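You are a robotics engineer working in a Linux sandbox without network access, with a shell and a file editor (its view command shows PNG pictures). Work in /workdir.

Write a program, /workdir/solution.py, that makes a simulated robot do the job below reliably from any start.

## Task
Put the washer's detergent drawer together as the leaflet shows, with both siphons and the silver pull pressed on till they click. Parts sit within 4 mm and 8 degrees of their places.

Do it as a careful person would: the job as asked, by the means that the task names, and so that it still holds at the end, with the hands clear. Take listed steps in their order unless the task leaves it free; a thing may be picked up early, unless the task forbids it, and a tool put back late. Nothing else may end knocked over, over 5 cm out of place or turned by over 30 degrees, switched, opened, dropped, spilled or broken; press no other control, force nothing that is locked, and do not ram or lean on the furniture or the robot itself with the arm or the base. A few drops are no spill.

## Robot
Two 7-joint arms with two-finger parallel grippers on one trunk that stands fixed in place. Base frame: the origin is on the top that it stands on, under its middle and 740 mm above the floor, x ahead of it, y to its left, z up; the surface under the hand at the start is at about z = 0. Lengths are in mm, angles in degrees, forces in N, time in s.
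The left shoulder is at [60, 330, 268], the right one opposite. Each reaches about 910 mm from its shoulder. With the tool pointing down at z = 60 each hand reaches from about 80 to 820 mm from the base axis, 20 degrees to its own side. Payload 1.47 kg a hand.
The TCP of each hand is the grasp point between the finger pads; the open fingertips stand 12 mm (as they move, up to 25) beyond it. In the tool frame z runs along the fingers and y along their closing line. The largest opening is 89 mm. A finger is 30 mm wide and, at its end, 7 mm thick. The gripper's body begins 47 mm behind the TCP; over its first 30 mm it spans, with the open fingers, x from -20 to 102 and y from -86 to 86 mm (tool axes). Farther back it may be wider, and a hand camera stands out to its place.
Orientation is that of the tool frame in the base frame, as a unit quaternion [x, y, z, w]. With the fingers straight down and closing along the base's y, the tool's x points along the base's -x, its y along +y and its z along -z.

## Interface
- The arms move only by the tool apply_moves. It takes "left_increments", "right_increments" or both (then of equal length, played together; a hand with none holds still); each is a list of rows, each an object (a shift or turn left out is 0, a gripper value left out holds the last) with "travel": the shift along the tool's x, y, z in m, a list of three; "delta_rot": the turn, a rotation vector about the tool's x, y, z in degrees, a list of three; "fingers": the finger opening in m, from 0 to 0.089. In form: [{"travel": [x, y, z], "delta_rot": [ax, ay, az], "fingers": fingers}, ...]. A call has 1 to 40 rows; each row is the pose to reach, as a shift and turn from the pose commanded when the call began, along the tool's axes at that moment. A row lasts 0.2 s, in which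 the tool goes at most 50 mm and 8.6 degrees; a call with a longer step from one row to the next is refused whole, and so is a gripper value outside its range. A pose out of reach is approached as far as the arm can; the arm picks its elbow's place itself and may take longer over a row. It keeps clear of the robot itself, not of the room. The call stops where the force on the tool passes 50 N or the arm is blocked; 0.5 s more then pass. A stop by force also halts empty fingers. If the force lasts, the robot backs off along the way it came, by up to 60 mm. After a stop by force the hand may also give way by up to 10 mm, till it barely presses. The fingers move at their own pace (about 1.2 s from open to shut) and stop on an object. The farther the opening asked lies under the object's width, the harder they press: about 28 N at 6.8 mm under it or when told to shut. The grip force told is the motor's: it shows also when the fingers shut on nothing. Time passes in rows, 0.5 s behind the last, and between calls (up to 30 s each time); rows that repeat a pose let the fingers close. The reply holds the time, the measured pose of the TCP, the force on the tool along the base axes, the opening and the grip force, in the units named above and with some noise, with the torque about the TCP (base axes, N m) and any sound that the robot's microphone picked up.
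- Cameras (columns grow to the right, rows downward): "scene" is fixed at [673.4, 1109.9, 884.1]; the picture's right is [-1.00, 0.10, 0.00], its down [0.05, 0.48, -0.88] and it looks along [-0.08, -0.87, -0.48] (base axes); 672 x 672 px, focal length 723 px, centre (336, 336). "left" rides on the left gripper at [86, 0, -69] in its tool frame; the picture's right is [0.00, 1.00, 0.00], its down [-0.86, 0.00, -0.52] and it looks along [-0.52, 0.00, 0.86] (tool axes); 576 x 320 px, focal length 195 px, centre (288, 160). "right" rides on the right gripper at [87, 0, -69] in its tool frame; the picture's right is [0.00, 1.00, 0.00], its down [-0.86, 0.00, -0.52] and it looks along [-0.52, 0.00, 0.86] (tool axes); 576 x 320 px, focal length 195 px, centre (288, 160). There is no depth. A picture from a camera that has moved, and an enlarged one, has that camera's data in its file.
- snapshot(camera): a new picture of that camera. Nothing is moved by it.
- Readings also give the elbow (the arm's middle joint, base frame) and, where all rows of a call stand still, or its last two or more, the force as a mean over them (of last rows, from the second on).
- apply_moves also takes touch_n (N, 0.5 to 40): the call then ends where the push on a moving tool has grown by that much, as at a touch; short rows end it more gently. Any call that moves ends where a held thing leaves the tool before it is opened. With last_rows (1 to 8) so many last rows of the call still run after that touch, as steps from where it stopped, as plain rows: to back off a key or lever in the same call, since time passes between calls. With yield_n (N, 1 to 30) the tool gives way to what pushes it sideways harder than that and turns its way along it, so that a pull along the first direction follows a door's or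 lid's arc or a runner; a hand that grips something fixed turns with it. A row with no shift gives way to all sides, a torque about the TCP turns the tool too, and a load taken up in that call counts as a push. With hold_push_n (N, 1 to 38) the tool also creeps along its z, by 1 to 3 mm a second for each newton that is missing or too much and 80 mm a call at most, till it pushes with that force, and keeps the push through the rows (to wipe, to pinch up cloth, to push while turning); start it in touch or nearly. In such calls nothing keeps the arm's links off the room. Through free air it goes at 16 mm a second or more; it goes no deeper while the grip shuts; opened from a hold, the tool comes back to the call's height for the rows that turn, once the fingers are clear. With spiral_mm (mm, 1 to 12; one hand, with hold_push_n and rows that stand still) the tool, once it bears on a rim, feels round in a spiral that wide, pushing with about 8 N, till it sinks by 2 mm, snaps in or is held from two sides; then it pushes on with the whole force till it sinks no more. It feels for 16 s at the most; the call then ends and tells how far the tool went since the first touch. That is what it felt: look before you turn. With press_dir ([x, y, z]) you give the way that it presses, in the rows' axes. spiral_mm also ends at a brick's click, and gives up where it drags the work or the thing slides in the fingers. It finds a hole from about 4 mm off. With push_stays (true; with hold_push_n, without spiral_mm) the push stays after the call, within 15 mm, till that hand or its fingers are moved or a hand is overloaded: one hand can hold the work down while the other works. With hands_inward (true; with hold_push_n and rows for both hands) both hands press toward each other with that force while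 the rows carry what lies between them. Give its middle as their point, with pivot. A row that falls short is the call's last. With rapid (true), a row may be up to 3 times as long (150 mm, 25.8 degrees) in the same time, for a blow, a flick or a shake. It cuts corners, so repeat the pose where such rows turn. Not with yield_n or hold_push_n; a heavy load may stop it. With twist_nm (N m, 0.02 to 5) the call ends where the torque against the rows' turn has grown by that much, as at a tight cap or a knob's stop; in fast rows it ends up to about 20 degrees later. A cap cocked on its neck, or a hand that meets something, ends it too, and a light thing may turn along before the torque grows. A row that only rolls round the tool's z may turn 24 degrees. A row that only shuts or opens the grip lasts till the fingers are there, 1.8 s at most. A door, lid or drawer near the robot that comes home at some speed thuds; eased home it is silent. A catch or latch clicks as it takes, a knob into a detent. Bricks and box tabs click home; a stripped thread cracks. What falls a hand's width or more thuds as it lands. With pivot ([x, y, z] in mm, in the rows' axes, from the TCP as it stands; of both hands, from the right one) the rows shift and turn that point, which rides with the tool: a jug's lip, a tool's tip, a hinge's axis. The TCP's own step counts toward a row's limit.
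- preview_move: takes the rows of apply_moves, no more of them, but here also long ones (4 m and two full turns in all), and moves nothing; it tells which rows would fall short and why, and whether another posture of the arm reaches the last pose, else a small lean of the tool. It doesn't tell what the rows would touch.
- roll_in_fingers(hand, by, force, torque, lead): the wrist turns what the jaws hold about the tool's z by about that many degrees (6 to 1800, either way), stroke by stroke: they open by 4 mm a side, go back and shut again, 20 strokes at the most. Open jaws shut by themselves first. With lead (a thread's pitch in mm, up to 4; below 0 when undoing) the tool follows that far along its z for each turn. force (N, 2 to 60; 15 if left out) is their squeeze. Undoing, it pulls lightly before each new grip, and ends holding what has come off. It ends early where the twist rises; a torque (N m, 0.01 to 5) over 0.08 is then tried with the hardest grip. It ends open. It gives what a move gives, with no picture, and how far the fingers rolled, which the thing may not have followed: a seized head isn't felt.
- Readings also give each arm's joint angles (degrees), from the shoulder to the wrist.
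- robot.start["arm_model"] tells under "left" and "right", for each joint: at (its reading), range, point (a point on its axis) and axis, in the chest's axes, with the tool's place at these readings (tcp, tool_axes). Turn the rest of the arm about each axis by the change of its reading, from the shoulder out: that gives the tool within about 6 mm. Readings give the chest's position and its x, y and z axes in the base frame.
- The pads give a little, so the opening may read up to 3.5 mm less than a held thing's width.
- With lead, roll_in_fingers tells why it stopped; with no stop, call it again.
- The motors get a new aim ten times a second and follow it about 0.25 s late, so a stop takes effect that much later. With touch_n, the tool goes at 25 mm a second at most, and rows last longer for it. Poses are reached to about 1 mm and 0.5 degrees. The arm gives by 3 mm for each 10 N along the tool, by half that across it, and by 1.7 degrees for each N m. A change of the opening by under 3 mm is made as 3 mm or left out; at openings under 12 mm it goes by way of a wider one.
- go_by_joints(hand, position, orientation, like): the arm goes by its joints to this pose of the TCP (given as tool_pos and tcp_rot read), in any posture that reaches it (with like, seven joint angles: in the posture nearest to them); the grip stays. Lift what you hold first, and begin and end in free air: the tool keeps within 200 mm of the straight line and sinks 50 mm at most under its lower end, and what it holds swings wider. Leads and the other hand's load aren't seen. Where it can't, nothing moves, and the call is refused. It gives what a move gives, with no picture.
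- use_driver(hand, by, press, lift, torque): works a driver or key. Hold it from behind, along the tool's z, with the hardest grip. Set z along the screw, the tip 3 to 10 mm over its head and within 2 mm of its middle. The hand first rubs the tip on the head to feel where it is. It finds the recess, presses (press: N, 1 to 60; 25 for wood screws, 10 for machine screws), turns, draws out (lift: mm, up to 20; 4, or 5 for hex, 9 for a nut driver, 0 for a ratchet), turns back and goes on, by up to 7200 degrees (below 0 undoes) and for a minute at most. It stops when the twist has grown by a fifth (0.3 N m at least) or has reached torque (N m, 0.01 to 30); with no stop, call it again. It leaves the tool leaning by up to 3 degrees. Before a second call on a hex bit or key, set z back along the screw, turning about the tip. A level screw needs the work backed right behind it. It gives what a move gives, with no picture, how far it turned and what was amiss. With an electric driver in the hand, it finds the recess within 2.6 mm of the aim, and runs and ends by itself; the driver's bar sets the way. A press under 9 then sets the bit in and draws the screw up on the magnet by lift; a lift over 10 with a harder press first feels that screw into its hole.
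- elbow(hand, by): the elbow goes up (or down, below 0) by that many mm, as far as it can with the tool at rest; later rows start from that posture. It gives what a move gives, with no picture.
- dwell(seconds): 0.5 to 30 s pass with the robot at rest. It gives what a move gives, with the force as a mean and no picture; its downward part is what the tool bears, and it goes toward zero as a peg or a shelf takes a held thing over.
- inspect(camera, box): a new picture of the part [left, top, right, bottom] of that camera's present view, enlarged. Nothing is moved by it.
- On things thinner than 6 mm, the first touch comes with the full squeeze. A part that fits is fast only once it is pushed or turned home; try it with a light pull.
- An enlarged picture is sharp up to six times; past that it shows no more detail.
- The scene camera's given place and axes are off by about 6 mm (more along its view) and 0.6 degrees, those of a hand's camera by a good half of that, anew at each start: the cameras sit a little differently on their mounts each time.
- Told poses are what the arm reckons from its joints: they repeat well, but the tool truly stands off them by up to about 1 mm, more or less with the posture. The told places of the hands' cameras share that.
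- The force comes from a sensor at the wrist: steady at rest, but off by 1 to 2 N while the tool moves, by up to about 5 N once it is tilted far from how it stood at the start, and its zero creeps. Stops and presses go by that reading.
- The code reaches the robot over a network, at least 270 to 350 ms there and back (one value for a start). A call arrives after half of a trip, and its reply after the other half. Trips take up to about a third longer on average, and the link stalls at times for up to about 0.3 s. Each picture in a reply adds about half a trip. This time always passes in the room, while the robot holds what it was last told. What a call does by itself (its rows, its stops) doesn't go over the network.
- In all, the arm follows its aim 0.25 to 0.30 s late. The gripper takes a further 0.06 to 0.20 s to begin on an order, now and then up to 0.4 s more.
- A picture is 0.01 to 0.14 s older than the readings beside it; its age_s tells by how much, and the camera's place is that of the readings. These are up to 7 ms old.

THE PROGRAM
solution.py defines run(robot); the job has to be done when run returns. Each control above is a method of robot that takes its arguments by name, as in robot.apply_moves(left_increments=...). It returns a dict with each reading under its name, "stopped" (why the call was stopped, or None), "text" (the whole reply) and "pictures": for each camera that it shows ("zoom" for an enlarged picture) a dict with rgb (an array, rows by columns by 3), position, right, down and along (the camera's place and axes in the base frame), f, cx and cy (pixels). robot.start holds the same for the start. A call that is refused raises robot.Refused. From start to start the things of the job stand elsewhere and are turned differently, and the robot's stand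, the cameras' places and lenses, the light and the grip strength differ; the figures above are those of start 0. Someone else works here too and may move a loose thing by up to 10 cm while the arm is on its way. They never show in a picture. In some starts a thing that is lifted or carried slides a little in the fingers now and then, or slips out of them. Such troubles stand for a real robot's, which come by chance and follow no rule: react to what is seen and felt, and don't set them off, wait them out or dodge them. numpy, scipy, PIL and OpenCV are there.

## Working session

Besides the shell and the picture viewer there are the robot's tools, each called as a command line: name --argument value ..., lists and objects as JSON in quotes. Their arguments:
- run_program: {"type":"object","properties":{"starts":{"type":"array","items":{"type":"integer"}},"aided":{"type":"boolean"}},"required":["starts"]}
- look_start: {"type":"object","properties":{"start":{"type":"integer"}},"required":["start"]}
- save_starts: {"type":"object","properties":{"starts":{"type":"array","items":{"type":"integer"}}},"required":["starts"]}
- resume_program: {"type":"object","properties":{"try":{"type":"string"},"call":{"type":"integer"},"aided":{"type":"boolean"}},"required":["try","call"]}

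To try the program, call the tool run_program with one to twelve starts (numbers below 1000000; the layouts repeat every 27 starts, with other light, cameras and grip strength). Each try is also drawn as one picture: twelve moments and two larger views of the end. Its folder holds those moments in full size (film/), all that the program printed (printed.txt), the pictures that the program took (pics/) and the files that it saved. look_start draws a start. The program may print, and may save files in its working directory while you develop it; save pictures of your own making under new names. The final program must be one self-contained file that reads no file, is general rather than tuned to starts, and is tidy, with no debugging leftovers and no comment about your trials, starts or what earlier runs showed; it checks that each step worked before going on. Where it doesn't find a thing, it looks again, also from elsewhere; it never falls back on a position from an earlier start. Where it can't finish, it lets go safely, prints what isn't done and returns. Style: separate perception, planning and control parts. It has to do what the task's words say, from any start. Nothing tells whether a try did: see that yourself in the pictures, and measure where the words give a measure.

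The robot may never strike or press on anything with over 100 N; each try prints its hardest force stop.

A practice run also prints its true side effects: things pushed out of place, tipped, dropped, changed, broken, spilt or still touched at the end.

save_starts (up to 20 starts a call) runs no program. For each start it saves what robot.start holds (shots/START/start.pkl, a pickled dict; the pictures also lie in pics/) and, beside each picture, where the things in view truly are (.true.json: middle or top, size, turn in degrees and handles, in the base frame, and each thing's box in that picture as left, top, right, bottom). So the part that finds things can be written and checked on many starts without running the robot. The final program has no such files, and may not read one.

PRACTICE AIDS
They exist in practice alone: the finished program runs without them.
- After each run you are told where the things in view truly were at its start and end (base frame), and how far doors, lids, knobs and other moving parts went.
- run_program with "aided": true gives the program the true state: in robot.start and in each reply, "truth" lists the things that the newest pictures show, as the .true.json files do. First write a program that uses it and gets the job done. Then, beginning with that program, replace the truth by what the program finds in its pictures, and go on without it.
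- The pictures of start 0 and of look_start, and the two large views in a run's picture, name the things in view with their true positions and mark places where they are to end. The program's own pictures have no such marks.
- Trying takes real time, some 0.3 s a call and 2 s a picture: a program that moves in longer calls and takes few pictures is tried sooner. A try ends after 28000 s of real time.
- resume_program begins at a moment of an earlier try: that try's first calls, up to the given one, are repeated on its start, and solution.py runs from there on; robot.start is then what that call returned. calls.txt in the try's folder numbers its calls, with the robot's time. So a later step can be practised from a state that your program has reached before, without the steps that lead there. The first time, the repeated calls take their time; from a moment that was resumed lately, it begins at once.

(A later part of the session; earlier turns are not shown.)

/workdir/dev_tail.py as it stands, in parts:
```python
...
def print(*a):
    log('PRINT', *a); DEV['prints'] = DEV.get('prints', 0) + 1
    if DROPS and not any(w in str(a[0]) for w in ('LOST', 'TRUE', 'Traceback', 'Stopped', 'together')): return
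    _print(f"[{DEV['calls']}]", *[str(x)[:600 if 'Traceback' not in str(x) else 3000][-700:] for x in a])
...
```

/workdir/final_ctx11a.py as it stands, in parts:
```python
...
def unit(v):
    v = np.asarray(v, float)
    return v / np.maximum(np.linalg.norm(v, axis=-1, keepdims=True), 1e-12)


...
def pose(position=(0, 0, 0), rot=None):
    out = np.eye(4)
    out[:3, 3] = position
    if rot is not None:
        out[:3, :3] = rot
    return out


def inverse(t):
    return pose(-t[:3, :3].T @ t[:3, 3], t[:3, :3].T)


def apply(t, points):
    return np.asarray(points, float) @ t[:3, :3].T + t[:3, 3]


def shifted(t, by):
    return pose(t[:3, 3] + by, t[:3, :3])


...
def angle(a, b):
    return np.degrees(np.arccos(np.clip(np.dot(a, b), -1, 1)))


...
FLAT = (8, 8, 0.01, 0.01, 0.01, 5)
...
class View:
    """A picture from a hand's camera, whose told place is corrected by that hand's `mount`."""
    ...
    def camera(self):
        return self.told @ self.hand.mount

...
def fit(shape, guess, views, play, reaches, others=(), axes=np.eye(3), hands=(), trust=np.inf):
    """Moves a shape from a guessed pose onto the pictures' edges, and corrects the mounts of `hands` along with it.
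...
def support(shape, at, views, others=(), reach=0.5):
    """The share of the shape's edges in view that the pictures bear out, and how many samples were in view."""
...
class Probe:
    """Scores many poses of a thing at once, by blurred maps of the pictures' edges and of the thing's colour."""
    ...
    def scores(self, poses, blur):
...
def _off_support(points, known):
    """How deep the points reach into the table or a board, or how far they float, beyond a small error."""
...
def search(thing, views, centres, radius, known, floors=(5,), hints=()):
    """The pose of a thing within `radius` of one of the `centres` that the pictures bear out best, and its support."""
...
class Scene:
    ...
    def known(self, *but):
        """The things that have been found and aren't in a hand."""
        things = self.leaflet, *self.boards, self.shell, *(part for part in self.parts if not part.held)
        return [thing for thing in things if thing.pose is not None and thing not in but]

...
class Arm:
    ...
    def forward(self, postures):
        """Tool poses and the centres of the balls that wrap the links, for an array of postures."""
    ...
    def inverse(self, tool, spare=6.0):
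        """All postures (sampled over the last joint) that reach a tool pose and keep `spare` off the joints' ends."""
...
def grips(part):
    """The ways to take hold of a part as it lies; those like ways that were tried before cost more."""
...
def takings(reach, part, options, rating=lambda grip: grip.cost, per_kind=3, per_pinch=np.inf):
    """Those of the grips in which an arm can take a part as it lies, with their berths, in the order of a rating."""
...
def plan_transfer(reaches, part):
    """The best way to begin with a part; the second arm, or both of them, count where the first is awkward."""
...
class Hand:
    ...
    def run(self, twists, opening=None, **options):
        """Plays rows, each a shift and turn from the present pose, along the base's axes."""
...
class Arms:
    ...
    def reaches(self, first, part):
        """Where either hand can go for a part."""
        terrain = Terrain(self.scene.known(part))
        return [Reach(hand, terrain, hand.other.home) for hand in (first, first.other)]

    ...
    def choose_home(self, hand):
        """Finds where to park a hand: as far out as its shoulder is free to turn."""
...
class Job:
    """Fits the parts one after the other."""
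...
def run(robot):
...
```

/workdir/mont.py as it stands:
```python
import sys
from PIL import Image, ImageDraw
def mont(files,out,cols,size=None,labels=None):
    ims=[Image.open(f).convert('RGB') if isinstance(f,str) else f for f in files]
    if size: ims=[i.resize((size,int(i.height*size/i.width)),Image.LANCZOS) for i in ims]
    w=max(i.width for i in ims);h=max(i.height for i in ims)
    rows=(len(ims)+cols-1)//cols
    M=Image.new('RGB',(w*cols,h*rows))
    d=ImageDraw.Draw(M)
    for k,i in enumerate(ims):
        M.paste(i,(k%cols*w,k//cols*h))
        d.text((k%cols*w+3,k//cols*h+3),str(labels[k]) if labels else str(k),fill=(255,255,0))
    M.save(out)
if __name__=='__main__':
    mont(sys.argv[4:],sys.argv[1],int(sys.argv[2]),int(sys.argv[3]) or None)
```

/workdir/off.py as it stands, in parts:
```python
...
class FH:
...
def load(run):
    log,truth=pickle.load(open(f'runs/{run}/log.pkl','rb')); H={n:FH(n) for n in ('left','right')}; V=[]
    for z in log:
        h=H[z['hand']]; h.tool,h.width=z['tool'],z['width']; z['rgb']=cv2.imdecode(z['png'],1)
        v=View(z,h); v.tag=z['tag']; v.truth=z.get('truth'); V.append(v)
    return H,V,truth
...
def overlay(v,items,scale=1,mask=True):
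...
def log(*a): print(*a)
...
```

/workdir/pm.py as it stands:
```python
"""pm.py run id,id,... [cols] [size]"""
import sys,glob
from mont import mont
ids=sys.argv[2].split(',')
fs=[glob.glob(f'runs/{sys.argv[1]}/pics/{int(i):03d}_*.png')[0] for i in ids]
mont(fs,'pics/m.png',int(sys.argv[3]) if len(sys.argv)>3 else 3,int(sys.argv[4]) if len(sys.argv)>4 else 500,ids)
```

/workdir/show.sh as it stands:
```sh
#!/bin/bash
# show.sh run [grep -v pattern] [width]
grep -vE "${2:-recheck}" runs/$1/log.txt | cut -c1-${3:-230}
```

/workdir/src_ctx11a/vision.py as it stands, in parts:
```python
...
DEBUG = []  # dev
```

```bash
cd /workdir && ./show.sh 032_start1019 | grep -A45 "CHECKPOINT blue"; ls runs/032_start1019/state*; cat t47.py
```

```text
[105 v35 244s] CHECKPOINT blue siphon real 243s
[113 v38 261s] find blue siphon 38 0.83 [2.66 2.66 2.66 2.66] |T d=[ 0. -1.4 -1.3] tilt 86/87 dyaw -1.9
[115 v40 261s] plan right PASS cost 10.2 grip 8.8 w48 pick tilt 8 open 64 c1.4 skims False
[119 v41 295s] in view 92.00
[119 v41 295s] confirm blue siphon 0.83 [-0.03 0.01 0.15 0. -0. 0.05] |T d=[-0. -1.4 -1.2] tilt 86/87 dyaw -1.9
[119 v41 295s] settled 0 [0.16 0.45 0.22]
[120 v41 298s] down [ 0.63 0.18 0.45 0. -0.01 0.1 ]
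[121 v41 300s] shut 48.00 [-0.5 -1.2 -0.1]
[123 v42 302s] held 0.82 48.00 [-1.58 -0.07 1.75 -0.09 -0.01 -0.09] |T d=[-0.2 -0.9 -2. ] tilt 87/87 dyaw -1.9
[127 v43 311s] held 0.74 48.00 [-0.56 -0.79 -1.49 -0.21 -0.01 -0.02] |T d=[ 0.1 0.1 -1.1] tilt 87/88 dyaw 4.7
[129 v43 316s] settled 2 [0.04 0.37 0.18]
[130 v43 324s] set down [-0.5 -0.59 0.93 0.26 0.02 0.16] [-0.7 -0.3 0.7]
[141 v46 342s] find blue siphon 38 0.78 [2.55 2.55 2.55 2.55] |T d=[ 0.6 -0.9 -1.9] tilt 88/87 dyaw 4.5
[143 v48 342s] plan right PASS cost 20.7 grip 5.3 w18 pick tilt 17 open 34 c3.5 skims False
[147 v49 383s] in view 102.00
[147 v49 383s] confirm blue siphon 0.80 [-0.73 0.72 0.3 0.01 -0.31 -0.58] |T d=[-0.1 -0.4 -1.4] tilt 87/87 dyaw 3.8
[148 v49 386s] settled 1 [0.08 0.12 0.11]
[149 v49 388s] down [-0.22 0.2 -0.45 0.1 0.33 -0.09]
[150 v49 390s] shut 17.20 [-0.2 -0.7 -0.2]
[152 v50 392s] held 0.80 17.20 [-0.16 -0.41 0.1 -0.1 0.15 0.41] |T d=[ 0.1 -0.8 -1.3] tilt 87/87 dyaw 4.2
[155 v51 398s] held 0.80 17.20 [-0.36 -0.48 -0.55 -0.1 0.12 0.41] |T d=[ 0.1 -0.6 -1.8] tilt 87/87 dyaw 4.9
[157 v51 404s] settled 2 [0.61 0.19 0.05]
[158 v51 412s] set down [-0.4 -0.1 0.61 0.22 -0.09 0.21] [-0.6 -0.9 0.8]
[168 v54 427s] find blue siphon 38 0.82 [2.63 2.63 2.63 2.63] |T d=[ 0.4 -0.8 -1.1] tilt 87/87 dyaw -4.0
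[170 v56 427s] MOVED shell 0.31 93.00 |T d=[ 0.4 -0.6 -0. ] tilt 0/0 dyaw -0.3
[176 v59 439s] find shell 130 0.65 [2.31 2.31 1.47 1.27] |T d=[ 0.6 -0.5 0. ] tilt 0/0 dyaw -0.3
[178 v61 439s] plan right PASS cost 21.2 grip 5.4 w18 pick tilt 18 open 34 c3.7 skims False
[182 v62 477s] in view 102.50
[182 v62 477s] confirm blue siphon 0.84 [-0.37 -0.23 -0.23 0.01 -0.01 -0.04] |T d=[ 0. -1. -1.3] tilt 87/87 dyaw -4.1
[182 v62 477s] settled 0 [0.68 0.01 0.55]
[183 v62 480s] down [-0.04 -0.12 0.39 -0.24 0.08 -0.02]
[184 v62 482s] shut 17.20 [-0.6 -0.6 -0.3]
[186 v63 484s] held 0.84 17.20 [-0.25 0.42 0.18 -0.08 -0.18 -0.25] |T d=[ 0.1 -1. -0.9] tilt 87/87 dyaw -4.7
[186 v63 484s] meeting [446.38 -23.04 196.32] [ 0.18 0.96 -0.21] [ 0.18 -0.46 -0.87] 21.20 7.50 12.40
[193 v64 498s] held 0.81 17.20 [-0.21 -0.49 -0.07 0. -0.38 0.02] |T d=[ 0.5 -0.9 -0.2] tilt 28/28 dyaw -1.8
[197 v65 508s] offered blue siphon 0.84 [-1.01 -0.1 -1.33 0.46 0.33 -0.11] |T d=[-0.4 -1.1 -1.4] tilt 27/28 dyaw -2.0
[199 v65 512s] over [ 0.14 -0.4 0.05 0.16 -0.27 0.09] [-0.2 0.1 0.1]
[200 v65 514s] shut 20.70 [-0.1 0.1 0.3]
[203 v66 519s] held 0.76 20.70 [-0.08 0.14 0.44 -0.25 0.3 -0.05] |T d=[-0.6 -1.2 -2. ] tilt 28/28 dyaw -1.9
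[209 v67 530s] held 0.78 20.70 [ 0.04 0.08 0.27 -0.18 0.53 -0.01] |T d=[-0.7 0.2 -2.9] tilt 1/1 dyaw -4.2
[210 v68 530s] follow shell 0.69 [-0.4 -0.45 -0.23 -0.01 -0.01 0.07] |T d=[ 0.2 -0.9 -0.2] tilt 0/0 dyaw -0.2
[212 v68 536s] settled 2 [0.7 0.18 0.21]
[213 v69 536s] held 0.75 20.70 [ 0.15 0.34 0.26 -0.17 0.49 -0.04] |T d=[-1. 0.7 -3.1] tilt 0/0 dyaw -4.1
[214 v70 536s] follow shell 0.68 [ 0.02 0.08 -0.32 -0.02 -0.01 -0.05] |T d=[ 0.2 -0.8 -0.5] tilt 0/0 dyaw -0.3
[218 v70 545s] settled 4 [0.27 0.12 0.28]
[219 v70 548s] lead 21.50 [-0.2 0.3 0. ] [ 0.41 -0.07 -21.5 0.29 -0.06 0.25]
runs/032_start1019/state_105.pkl
runs/032_start1019/state_56.pkl
"""planning regression over the layouts: t47.py srcdir half [idxs]"""
import sys
exec(open('t26.py').read().split("if __name__")[0].replace("open('off.py').read()","open('off.py').read().replace('src/',sys.argv[1]+'/')"))
runs={}
for r in sorted(glob.glob('runs/01[789]_start*')+glob.glob('runs/02[1-9]_start*')):
    if len(glob.glob(r+'/state_*'))>=1: runs[int(r.split('start')[1])%27]=r[5:]
for lay in sorted(runs)[int(sys.argv[2])::2]:
    out=[]
    for idx in map(int,sys.argv[3].split(',')) if len(sys.argv)>3 else range(10):
        run=runs[lay]; f=sorted(glob.glob(f'runs/{run}/state_*.pkl'),key=lambda s:int(s.split('_')[-1][:-4]))
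        sc,A=setup(run,idx); p=sc.parts[idx]
        # pose as closely examined
        if 'L' not in globals() or L[0]!=run: L=(run,[(z['call'],z['poses']) for z in pickle.load(open(f'runs/{run}/log.pkl','rb'))[0]],open(f'runs/{run}/log.txt').read())
        import re
        m=re.search(r'CHECKPOINT '+p.name+r'.*?v(\d+) \d+s\] (plan|DRAG)',L[2],re.S)
        if m: p.pose=L[1][int(m[1])][1].get(p.name,p.pose)
        t0=time.time(); tr=plan_transfer(A.reaches(A.nearest(p.middle),p),p)
        out.append((f"{tr.reach.hand.name[0]}{'' if tr.leaving else 'P'}{tr.cost:.0f}" if tr else 'NONE')+(f'({time.time()-t0:.0f}s)' if time.time()-t0>10 else ''))
    print(f'{lay:2}',*(f'{o:9}' for o in out),flush=True)
```

```bash
cd /workdir && cat > t67.py <<'EOF'
exec(open('off.py').read())
import json
st=pickle.load(open('runs/032_start1019/state_105.pkl','rb'))
class R: start=st['start']
job=Job(R); sc=job.scene
for t in (sc.leaflet,*sc.boards,sc.shell,*sc.parts): t.pose,t.fitted=st['things'][t.name]
for h in job.arms.hands: h.mount,h.white,h.home,h.tool,h.joints,h.width=st['hands'][h.name]; h.joints=h.home; h.tool=h.arm.forward(h.home)[0]
L,Rr=job.arms.hands; A=job.arms
lens=R.start['pictures']['right']; tool0=pose(R.start['right_tool_pos'],Rotation.from_quat(R.start['right_tcp_rot']).as_matrix())
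def cam(p): return pose(p['position'],Rotation.from_matrix(np.array([p['right'],p['down'],p['along']]).T).as_matrix())
C=inverse(tool0)@cam(lens)
def view(i,width=14):
    f=glob.glob(f'runs/031_start1019/pics/{i:03d}_*.png')[0]; p=json.load(open(f[:-3]+'json')); p['rgb']=np.array(Image.open(f).convert('RGB'))
    h=FH('right'); h.mount,h.white=Rr.mount,Rr.white; h.tool=cam(p)@inverse(C); h.width=width
    return View(p,h)
part=sc.parts[1]
V=[view(i) for i in (156,159,162)]
part.pose,sh=search(part,V,part.middle,38,sc.known(part),(4,40)); print(sh,part.middle,part.pose[:3,2])
if __name__=='__main__':
    v=view(173,21); print(v.tool)
    t0=time.time(); rs=A.reaches(Rr,part)
    for g,b in itertools.islice(takings(rs[0],part,grips(part),per_kind=1),30): print(g.pinch.spot,g.width,round(g.cost,1),round(b.cost,1),b.tool[:3,3],b.tool[:3,2],b.tool[:3,0],b.posture)
    tr=plan_transfer(rs,part); print(time.time()-t0,tr.cost,tr.leaving,tr.grip.pinch,tr.taking.tool)
EOF
OMP_NUM_THREADS=1 python t67.py
```

```text
0.7923340565822128 [ 796.94 -188.34   16.95] [-0.19  0.98  0.06]
[[   0.16   -0.95    0.26  789.66]
 [  -0.99   -0.17   -0.02 -175.95]
 [   0.07   -0.25   -0.96   84.33]
 [   0.      0.      0.      1.  ]]
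(0, 0, 42) 21.200000000000003 6.0 3.0 [ 789.71 -181.06   39.56] [ 0.27 -0.02 -0.96] [ 0.16 -0.99  0.06] [13.69 58.62 -1.95 63.71 -4.2  43.   96.  ]
(0, 0, 42) 21.200000000000003 6.0 3.2 [ 789.71 -181.06   39.56] [ 0.27 -0.02 -0.96] [-0.16  0.99 -0.06] [ 13.69  58.62  -1.95  63.71  -4.2   43.   -84.  ]
(0, 0, 24) 48 8.8 3.0 [ 794.47 -190.11   37.32] [ 0.13  0.09 -0.99] [0.97 0.18 0.14] [ 9.82 67.77 -0.11 44.84  4.44 59.23 -3.  ]
(0, 0, 24) 48 9.5 2.2 [ 797.55 -189.58   38.39] [ 0.26  0.11 -0.96] [0.95 0.17 0.27] [ 8.72 59.62  2.08 62.46  3.05 42.25 -3.  ]
(0, 0, 24) 48 9.8 4.2 [ 794.79 -190.11   38.22] [ 0.38  0.13 -0.92] [0.91 0.15 0.39] [10.03 54.42  0.37 75.6   7.35 26.88 -6.  ]
(0, 0, 24) 48 9.8 6.7 [ 794.79 -190.11   38.22] [ 0.38  0.13 -0.92] [-0.91 -0.15 -0.39] [ 20.87  55.79 -14.78  74.43  28.93  29.72 162.  ]
(0, 0, 24) 48 11.4 5.4 [ 796.32 -189.94   40.25] [ 0.49  0.15 -0.86] [0.85 0.13 0.51] [ 9.93 52.39  1.22 83.36 10.3  13.66 -9.  ]
(0, 0, 24) 48 11.4 6.8 [ 796.32 -189.94   40.25] [ 0.49  0.15 -0.86] [-0.85 -0.13 -0.51] [ 27.77  55.65 -21.58  79.89  49.73  21.19 147.  ]
29.027818202972412 9.744779700318702 None Pinch(spot=(0, 0, 42), axis=array([1., 0., 0.]), width=21.200000000000003, cost=0, depths=(3, 5, 7)) [[   0.16   -0.95    0.27  788.92]
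 [  -0.99   -0.17   -0.02 -176.14]
 [   0.06   -0.26   -0.96   39.24]
 [   0.      0.      0.      1.  ]]
```

```bash
cd /workdir && ls runs/031_start1022/pics | grep png | awk -F_ '$1>=380 && $1<=520' | tr '\n' ' '; grep -n "" runs/031_start1022/calls.txt | sed -n '300,400p' | awk '{printf "%s:%s:%s ", $1,$2,substr($4,1,5)}'
```

```text
381_left.png 383_left.png 385_left.png 388_right.png 390_right.png 392_right.png 394_right.png 396_right.png 398_right.png 402_left.png 404_left.png 406_left.png 409_right.png 411_right.png 413_right.png 418_zoom.png 420_zoom.png 422_zoom.png 423_left.png 426_zoom.png 428_zoom.png 430_zoom.png 431_right.png 433_right.png 435_right.png 440_zoom.png 442_zoom.png 444_zoom.png 445_left.png 447_left.png 449_left.png 451_left.png 454_right.png 456_right.png 458_right.png 460_right.png 463_right.png 465_right.png 469_zoom.png 471_zoom.png 473_zoom.png 474_left.png 476_left.png 478_left.png 480_left.png 483_right.png 486_right.png 488_right.png 490_right.png 492_right.png 494_right.png 497_left.png 499_left.png 501_left.png 504_right.png 506_right.png 508_right.png 513_zoom.png 515_zoom.png 517_zoom.png 518_left.png 300:300:561.5:snaps 301:301:567.8:go_by 302:302:568.2:inspe 303:303:570.2:go_by 304:304:570.6:inspe 305:305:572.6:go_by 306:306:573.6:apply 307:307:574.0:inspe 308:308:578.7:snaps 309:309:581.0:go_by 310:310:583.5:go_by 311:311:584.9:apply 312:312:585.2:snaps 313:313:588.0:go_by 314:314:588.4:snaps 315:315:590.6:go_by 316:316:591.0:snaps 317:317:593.3:go_by 318:318:595.0:go_by 319:319:595.3:snaps 320:320:597.8:go_by 321:321:598.1:snaps 322:322:601.0:go_by 323:323:601.3:snaps 324:324:603.7:go_by 325:325:604.0:snaps 326:326:607.6:go_by 327:327:608.0:snaps 328:328:610.9:go_by 329:329:611.3:snaps 330:330:624.8:go_by 331:331:625.2:inspe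 332:332:627.8:go_by 333:333:628.1:inspe 334:334:630.7:go_by 335:335:631.0:inspe 336:336:635.0:snaps 337:337:638.4:go_by 338:338:641.1:go_by 339:339:642.6:go_by 340:340:642.9:snaps 341:341:646.5:go_by 342:342:646.9:snaps 343:343:649.9:go_by 344:344:650.3:snaps 345:345:653.4:go_by 346:346:655.0:go_by 347:347:655.4:snaps 348:348:658.7:go_by 349:349:659.0:snaps 350:350:661.9:go_by 351:351:662.3:snaps 352:352:664.9:go_by 353:353:665.3:snaps 354:354:668.7:go_by 355:355:669.0:snaps 356:356:671.8:go_by 357:357:672.1:snaps 358:358:674.6:go_by 359:359:677.0:go_by 360:360:677.4:snaps 361:361:680.4:go_by 362:362:680.8:snaps 363:363:683.4:go_by 364:364:683.8:snaps 365:365:686.1:go_by 366:366:687.8:go_by 367:367:688.1:snaps 368:368:691.7:go_by 369:369:692.1:snaps 370:370:695.3:go_by 371:371:695.6:snaps 372:372:717.5:go_by 373:373:720.3:go_by 374:374:722.5:go_by 375:375:722.8:inspe 376:376:726.3:go_by 377:377:726.6:inspe 378:378:728.8:go_by 379:379:729.2:inspe 380:380:733.5:snaps 381:381:736.4:go_by 382:382:738.2:go_by 383:383:738.5:inspe 384:384:740.5:go_by 385:385:740.9:inspe 386:386:743.5:go_by 387:387:743.8:inspe 388:388:747.5:snaps 389:389:750.2:go_by 390:390:750.6:snaps 391:391:753.0:go_by 392:392:753.3:snaps 393:393:759.2:go_by 394:394:760.8:go_by 395:395:763.5:go_by 396:396:763.8:inspe 397:397:767.0:go_by 398:398:767.4:inspe 399:399:769.6:go_by 400:400:770.0:inspe 
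```

```bash
cd /workdir && python pm.py 031_start1022 418,420,422,426,428,430,440,442,444 3 640; ls runs/031_start1022/pics | grep png | awk -F_ '$1>=315 && $1<=380' | tr '\n' ' '
```

```text
318_zoom.png 329_zoom.png 331_zoom.png 333_zoom.png 334_right.png 336_right.png 338_right.png 340_zoom.png 342_zoom.png 346_zoom.png 347_right.png 351_left.png 353_left.png 355_left.png 358_right.png 360_right.png 362_right.png 365_right.png 367_right.png 369_right.png 371_zoom.png 373_zoom.png 375_zoom.png 376_right.png 
```

View /workdir/pics/m.png

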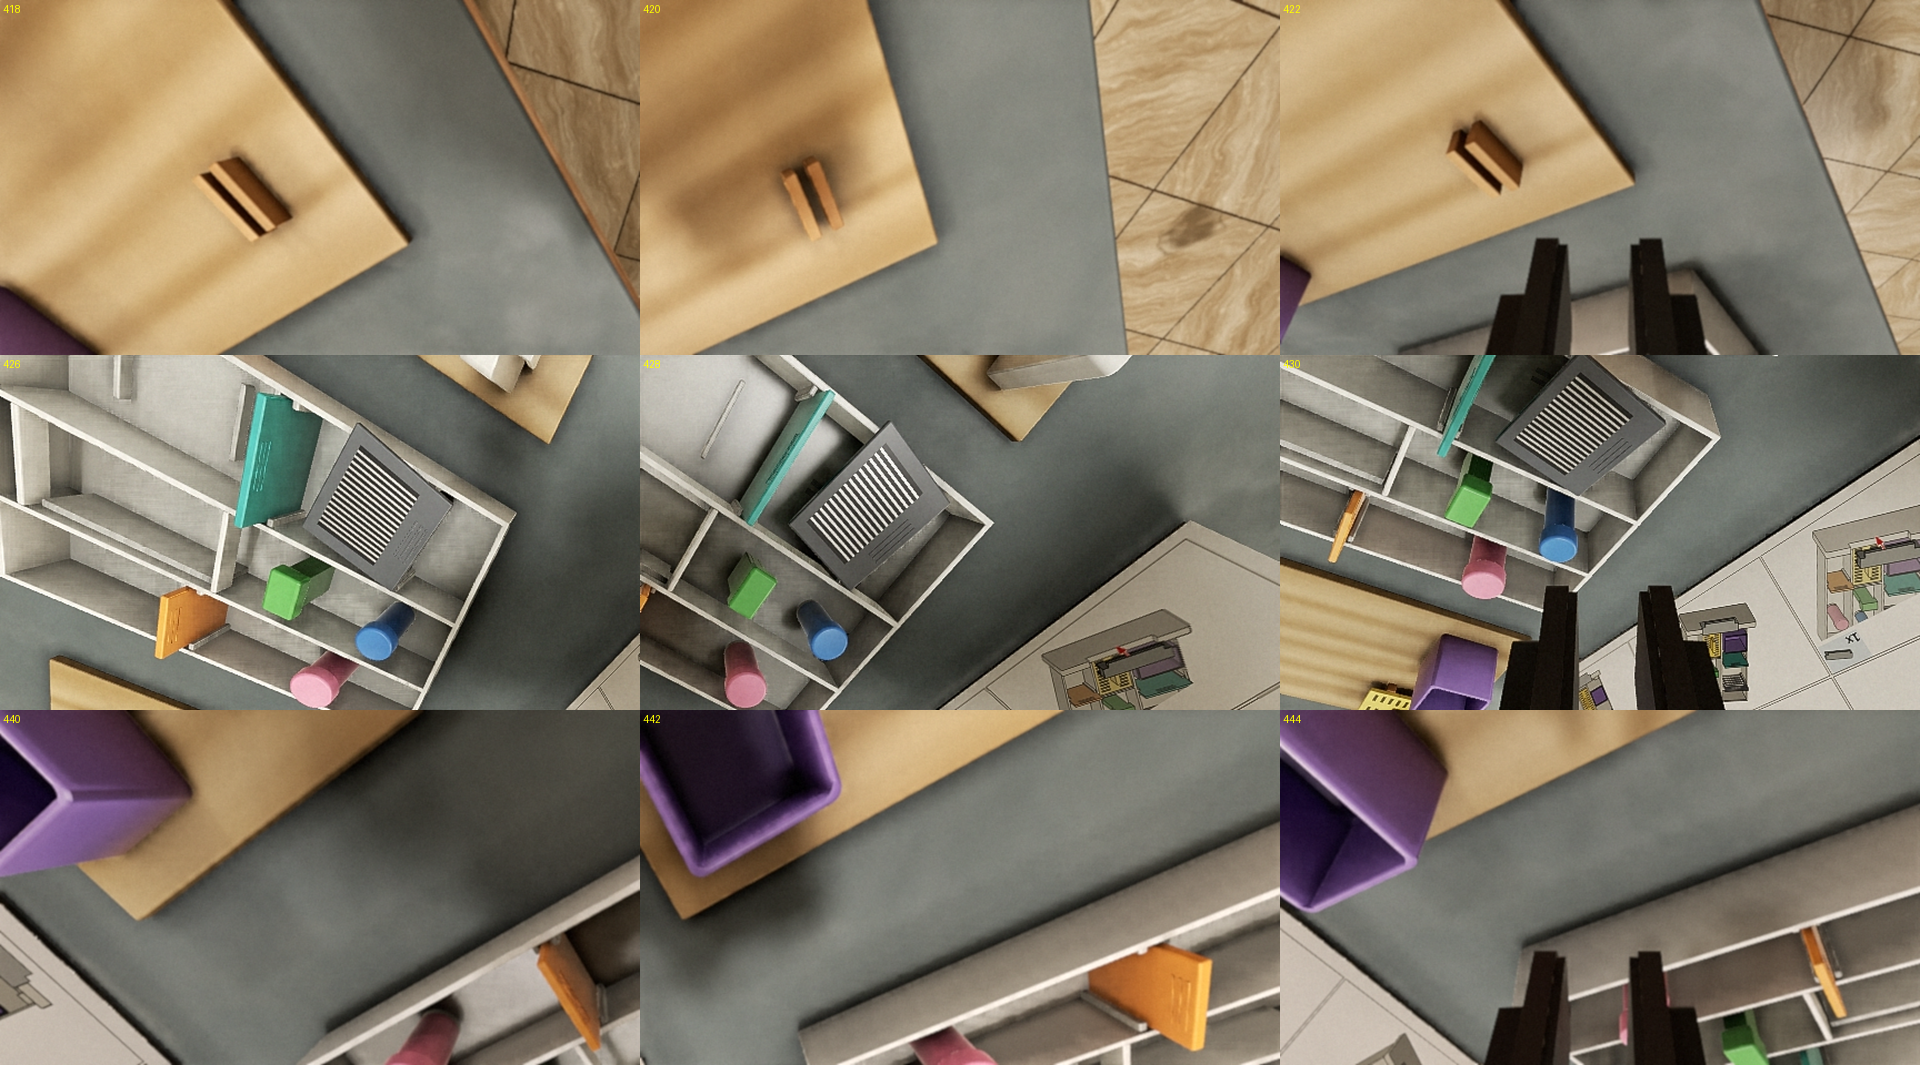

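```bash
cd /workdir && export OMP_NUM_THREADS=1 OPENBLAS_NUM_THREADS=1 && python build.py dev pink; cat t58.py; cat t24b.py
```

```text
2628 lines
"""t58.py name rads [half]: searches of sets/fallen.pkl again"""
exec(open('off.py').read())
def build(c):
    V=[]
    for z in c['views']:
        h=FH(z['hand']); h.tool,h.width,h.mount,h.white=z['tool'],z['width'],z['mount'],z['white']; z['rgb']=cv2.imdecode(z['png'],1); v=View(z,h); v.poses=z['poses']; V.append(v)
    sc=scene_at(V[-1]); p=next(p for p in sc.parts if p.name==c['name']); p.tried=[np.eye(4)]
    return V,sc,p
if __name__=='__main__':
  cases=[c for c in pickle.load(open('sets/fallen.pkl','rb')) if sys.argv[1] in c['name'] and str(c['rad']) in sys.argv[2].split(',')]
  for c in cases[int(sys.argv[3])::2] if len(sys.argv)>3 else cases:
    V,sc,p=build(c); tm=apply(c['true'],p.shape.middle); rad=c['rad']; centre=p.middle if rad<200 else [t.middle for t in (*sc.boards,sc.shell)]
    if rad<200 and np.linalg.norm((tm-p.middle)[:2])>rad: continue
    t0=time.time(); at,sh=search(p,V,centre,rad,sc.known(p),(4,40) if rad<200 else (4,),[p.pose]); t1=time.time()-t0
    pr=Probe(p,V,sc.known(p)); tt=fit(p.shape,c['true'],V,LOOSE,(1,0.7,0.5),sc.known(p)); s,n=support(p.shape,tt,V,sc.known(p))
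    err=np.linalg.norm(apply(at,p.shape.middle)-tm); blur=float(np.clip(p.shape.radius/7,4,14))
    print(c['run'],c['name'],rad,c['ids'][0],'OK ' if err<6 else 'BAD',f"share {sh:.2f} rank {DEBUG[0][0]:.2f} tilt {angle(at[:3,2],Z):.0f} probe {pr.scores(at[None],1.5)[0]:.2f}/{pr.scores(at[None],blur)[0]:.2f} | true tilt {angle(tt[:3,2],Z):.0f} z {tm[2]:.0f} share {s:.2f} n {n:.0f} probe {pr.scores(tt[None],1.5)[0]:.2f}/{pr.scores(tt[None],blur)[0]:.2f} rank {(s+pr.scores(tt[None],1.5)[0])*(n+1)**.1:.2f} {t1:.0f}s",flush=True)
import sys
src=open('off.py').read()
exec(src.replace("src/",sys.argv[1]+"/"))
for run in sorted(glob.glob('runs/017_start*'))[int(sys.argv[2])::2]:
    V=load2(run[5:]); k=[i for i,v in enumerate(V) if v and 'gel cup' in v.poses][0]
    views=[v for v in V[9:k] if v and v.f<300 and 'leaflet' in v.poses]
    for v in views:
        w=[w for w in V[k:] if w.hand.name==v.hand.name][0]; v.hand.mount,v.hand.white=w.hand.mount,w.hand.white
    sc=scene_at(V[k]); out=[]; t0=time.time()
    for p in sc.parts: p.pose=None
    for p in sorted(sc.parts,key=lambda p:(p.colour in COLOURLESS,p.colour!="white")):
        at,sh=search(p,views,p.board.middle,240,sc.known(),(4,)); p.pose=at
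        d=np.linalg.norm(p.middle-V[k].truth[tn(p)]['centre']); dt=abs(angle(at[:3,2],Z)-V[k].truth[tn(p)]['tilt'])
        out.append(f"{p.colour[:3]}{sh:.2f}"+(f"!{d:.0f}/{dt:.0f}" if d>5 or dt>10 else ''))
    print(run[9:],*out,round(time.time()-t0),flush=True)
```

run_program --starts '[1022]' --aided true

```text
start 1022: the program ran to its end; ended at 165 s after 57 calls; force stops 0; side effects: none; picture: runs/033_start1022/film.png
truly, at the start (base frame, mm): detergent drawer shell middle [515.0, -84.0, 20.0], turned 89.0 degrees; teal flap middle [604.0, -269.0, 35.0], turned 89.0 degrees; dark sieve middle [603.0, -369.0, 35.0], turned 89.0 degrees; orange flap middle [598.0, 130.0, 35.0], turned 89.0 degrees; gel cup middle [428.0, 134.0, 32.0], turned 89.0 degrees; slotted cover middle [441.0, 234.0, 27.0], turned 89.0 degrees; release catch middle [564.0, 192.0, 32.0], turned 70.0 degrees; drawer front panel middle [429.0, -317.0, 43.0], turned 89.0 degrees; blue siphon middle [538.0, 119.0, 18.0], turned -93.0 degrees; pink siphon middle [490.0, 119.0, 20.0], turned 155.0 degrees; silver drawer pull middle [671.0, -335.0, 17.0], turned 142.0 degrees; detergent drawer leaflet middle [213.0, -15.0, 133.0], turned 80.0 degrees; insert board middle [515.0, 182.0, 11.0], turned 89.0 degrees
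truly, at the end (base frame, mm): detergent drawer shell middle [515.0, -84.0, 20.0], turned 89.0 degrees; teal flap middle [604.0, -269.0, 35.0], turned 89.0 degrees; dark sieve middle [603.0, -369.0, 35.0], turned 89.0 degrees; orange flap middle [598.0, 130.0, 35.0], turned 89.0 degrees; gel cup middle [428.0, 134.0, 32.0], turned 89.0 degrees; slotted cover middle [441.0, 234.0, 27.0], turned 89.0 degrees; release catch middle [564.0, 192.0, 32.0], turned 70.0 degrees; drawer front panel middle [429.0, -317.0, 43.0], turned 89.0 degrees; blue siphon middle [538.0, 119.0, 18.0], turned -93.0 degrees; pink siphon middle [490.0, 119.0, 20.0], turned 155.0 degrees; silver drawer pull middle [671.0, -335.0, 17.0], turned 142.0 degrees; panel board middle [528.0, -318.0, 11.0], turned 89.0 degrees
[56] Stopped: dev stop.
[57] Not fitted: pink siphon, blue siphon, release catch, orange flap, teal flap, dark sieve, slotted cover, gel cup, front panel, silver pull.
[57] TRUE worst 336.5 mm slotted cover, 87 deg; off: ['pink siphon', 'blue siphon', 'release catch', 'orange flap', 'teal flap', 'dark sieve', 'slotted cover', 'gel cup', 'front panel', 'silver pull'] real 174s
```

```bash
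cd /workdir && cat > rp.py <<'EOF'
"""replay of an unaided run's pictures, with the calibration of a dev run of the same start"""
exec(open('off.py').read())
import json
def cam(p): return pose(p['position'],Rotation.from_matrix(np.array([p['right'],p['down'],p['along']]).T).as_matrix())
def replay(run,dev,k=0):
    global job,sc,A,L,Rr,view,pics
    st=pickle.load(open(sorted(glob.glob(f'runs/{dev}/state_*.pkl'),key=lambda f:int(f.split('_')[-1][:-4]))[k],'rb')) if glob.glob(f'runs/{dev}/state_*.pkl') else None
    if st is None:
        Lg,T=pickle.load(open(f'runs/{dev}/log.pkl','rb'))
    class R: start=st['start'] if st else pickle.load(open(f'shots/{run.split("start")[1]}/start.pkl','rb'))
    job=Job(R); sc=job.scene; A=job.arms; L,Rr=A.hands
    if st:
        for t in (sc.leaflet,*sc.boards,sc.shell,*sc.parts): t.pose,t.fitted=st['things'][t.name]
        for h in A.hands: h.mount,h.white,h.home,h.tool,h.joints,h.width=st['hands'][h.name]; h.joints=h.home; h.tool=h.arm.forward(h.home)[0]
    else:
        for t in (sc.leaflet,*sc.boards,sc.shell,*sc.parts): t.pose=Lg[-1]['poses'].get(t.name)
        for h in A.hands:
            z=[z for z in Lg if z['hand']==h.name][-1]; h.mount,h.white=z['mount'],z['white']
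        for h in A.hands: A.choose_home(h)
        for h in A.hands: h.joints=h.home; h.tool=h.arm.forward(h.home)[0]
    C={n:inverse(pose(R.start[n+'_tool_pos'],Rotation.from_quat(R.start[n+'_tcp_rot']).as_matrix()))@cam(R.start['pictures'][n]) for n in ('left','right')}
    pics={int(f.split('/')[-1].split('_')[0]):f for f in sorted(glob.glob(f'runs/{run}/pics/*.png'))}
    def view(i,width=14,hand=None):
        f=pics[i]; p=json.load(open(f[:-3]+'json')); p['rgb']=np.array(Image.open(f).convert('RGB'))
        n=hand or ('left' if 'left' in f else 'right'); H=L if n=='left' else Rr
        h=FH(n); h.mount,h.white=H.mount,H.white; h.tool=cam(p)@inverse(C[n]); h.width=width
        return View(p,h)
EOF
ls runs/033_start1022; ls shots | tr '\n' ' '; cat runs/031_start1022/pics/426_zoom.json
```

```text
calls.txt
film
film.png
log.pkl
log.txt
pics
printed.txt
solution.py
0 1 10 11 12 13 14 15 16 17 18 19 2 20 21 22 23 24 25 26 27 28 29 3 4 5 6 7 8 9 {"position": [392.1, -224.0, 275.2], "right": [-0.8667, -0.4987, 0.001], "down": [-0.4264, 0.7421, 0.5173], "along": [-0.2587, 0.4479, -0.8559], "f": 377.7, "cx": 516.1, "cy": 304.0, "age_s": 0.103}
```

save_starts --starts '[1022]'

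```text
shots/1022: start.pkl, pics/000_scene.true.json, pics/000_right.true.json, pics/000_left.true.json
```

```bash
cd /workdir && cat > t68.py <<'EOF'
exec(open('rp.py').read())
replay('031_start1022','033_start1022')
shell=sc.shell; p=sc.parts[5]; p.tried=[np.eye(4)]
close=[view(i) for i in (426,428,430)]
shell.pose=shifted(shell.pose,np.array([1,-3,0])); shell.pose=fit(shell.shape,shell.pose,close,FLAT,(4,2,1,0.5))
for q in sc.parts[:5]: q.pose=shell.pose@pose(q.seat); q.fitted=True
old=p.pose
for i in pics:
    if 325<i<520 and 'zoom' in pics[i]: j=json.load(open(pics[i][:-3]+'json')); v=view(i); d=v.camera[:3,:3]@unit([(288-j['cx'])/j['f'],(160-j['cy'])/j['f'],1]); print(i,(v.camera[:3,3]-d*(v.camera[2,3]-25)/d[2]).round(),end='; ')
print()
T=np.array([461,-140,41.])
def rep(tag,V,c,r,fl):
    t0=time.time(); at,sh=search(p,V,c,r,sc.known(p),fl); print(tag,fl,f'{sh:.2f}',apply(at,p.shape.middle)-T,f'tilt {angle(at[:3,2],Z):.0f}',[round(float(x[0]),2) for x in DEBUG[:4]],f'{time.time()-t0:.0f}s'); return at
if __name__=='__main__':
    at=rep('close',close,T,38,(4,40))
    print([support(p.shape,at,[v],sc.known(p)) for v in close], _off_support(apply(at,p.shape.skin),sc.known(p)))
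    mont([overlay(v,[(p.shape,at)],2,mask=False) for v in close]+[overlay(view(i),[(p.shape,at)],2,mask=False) for i in (365,367,369)],'pics/m.png',2,1000)
    W=[view(i) for i in (351,353,355,358,360,362,365,367,369)]
    pr=Probe(p,W,sc.known(p)); print('true in wide',support(p.shape,at,W,sc.known(p)),pr.scores(at[None],1.5),pr.scores(at[None],6))
    for fl in ((4,),(4,40)): rep('wide',W,[t.middle for t in (*sc.boards,shell)],280,fl)
EOF
OMP_NUM_THREADS=1 python t68.py
```

```text
329 [ 506. -132.   25.]; 331 [ 406. -132.   25.]; 333 [455. -59.  25.]; 340 [ 519. -210.   25.]; 342 [ 509. -210.   25.]; 346 [ 514. -203.   25.]; 371 [ 522. -435.   25.]; 373 [ 530. -436.   25.]; 375 [ 522. -441.   25.]; 418 [634. 118.  25.]; 420 [648. 109.  25.]; 422 [633. 103.  25.]; 426 [ 493. -109.   25.]; 428 [ 404. -160.   25.]; 430 [411. -73.  25.]; 440 [470.  52.  25.]; 442 [484.  43.  25.]; 444 [471.  37.  25.]; 469 [637. 128.  25.]; 471 [648. 121.  25.]; 473 [636. 117.  25.]; 513 [634. 150.  25.]; 515 [648. 141.  25.]; 517 [634. 136.  25.]; 
close (4, 40) 0.57 [ 7.21  5.65 -2.58] tilt 95 [1.5, 1.49, 1.46, 1.46] 3s
[(np.float64(0.5269515164584387), np.float64(145.5)), (np.float64(0.5806599564317566), np.float64(130.5)), (np.float64(0.566495775329039), np.float64(142.5))] 0
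true in wide (np.float64(0.3788884067680502), np.float64(818.0)) [0.06] [0.15]
wide (4,) 0.36 [188.93 298.61  -5.47] tilt 7 [1.5, 1.49, 1.49, 1.48] 11s
wide (4, 40) 0.30 [-13.     1.02   5.92] tilt 4 [1.11, 1.11, 1.09, 1.08] 8s
```

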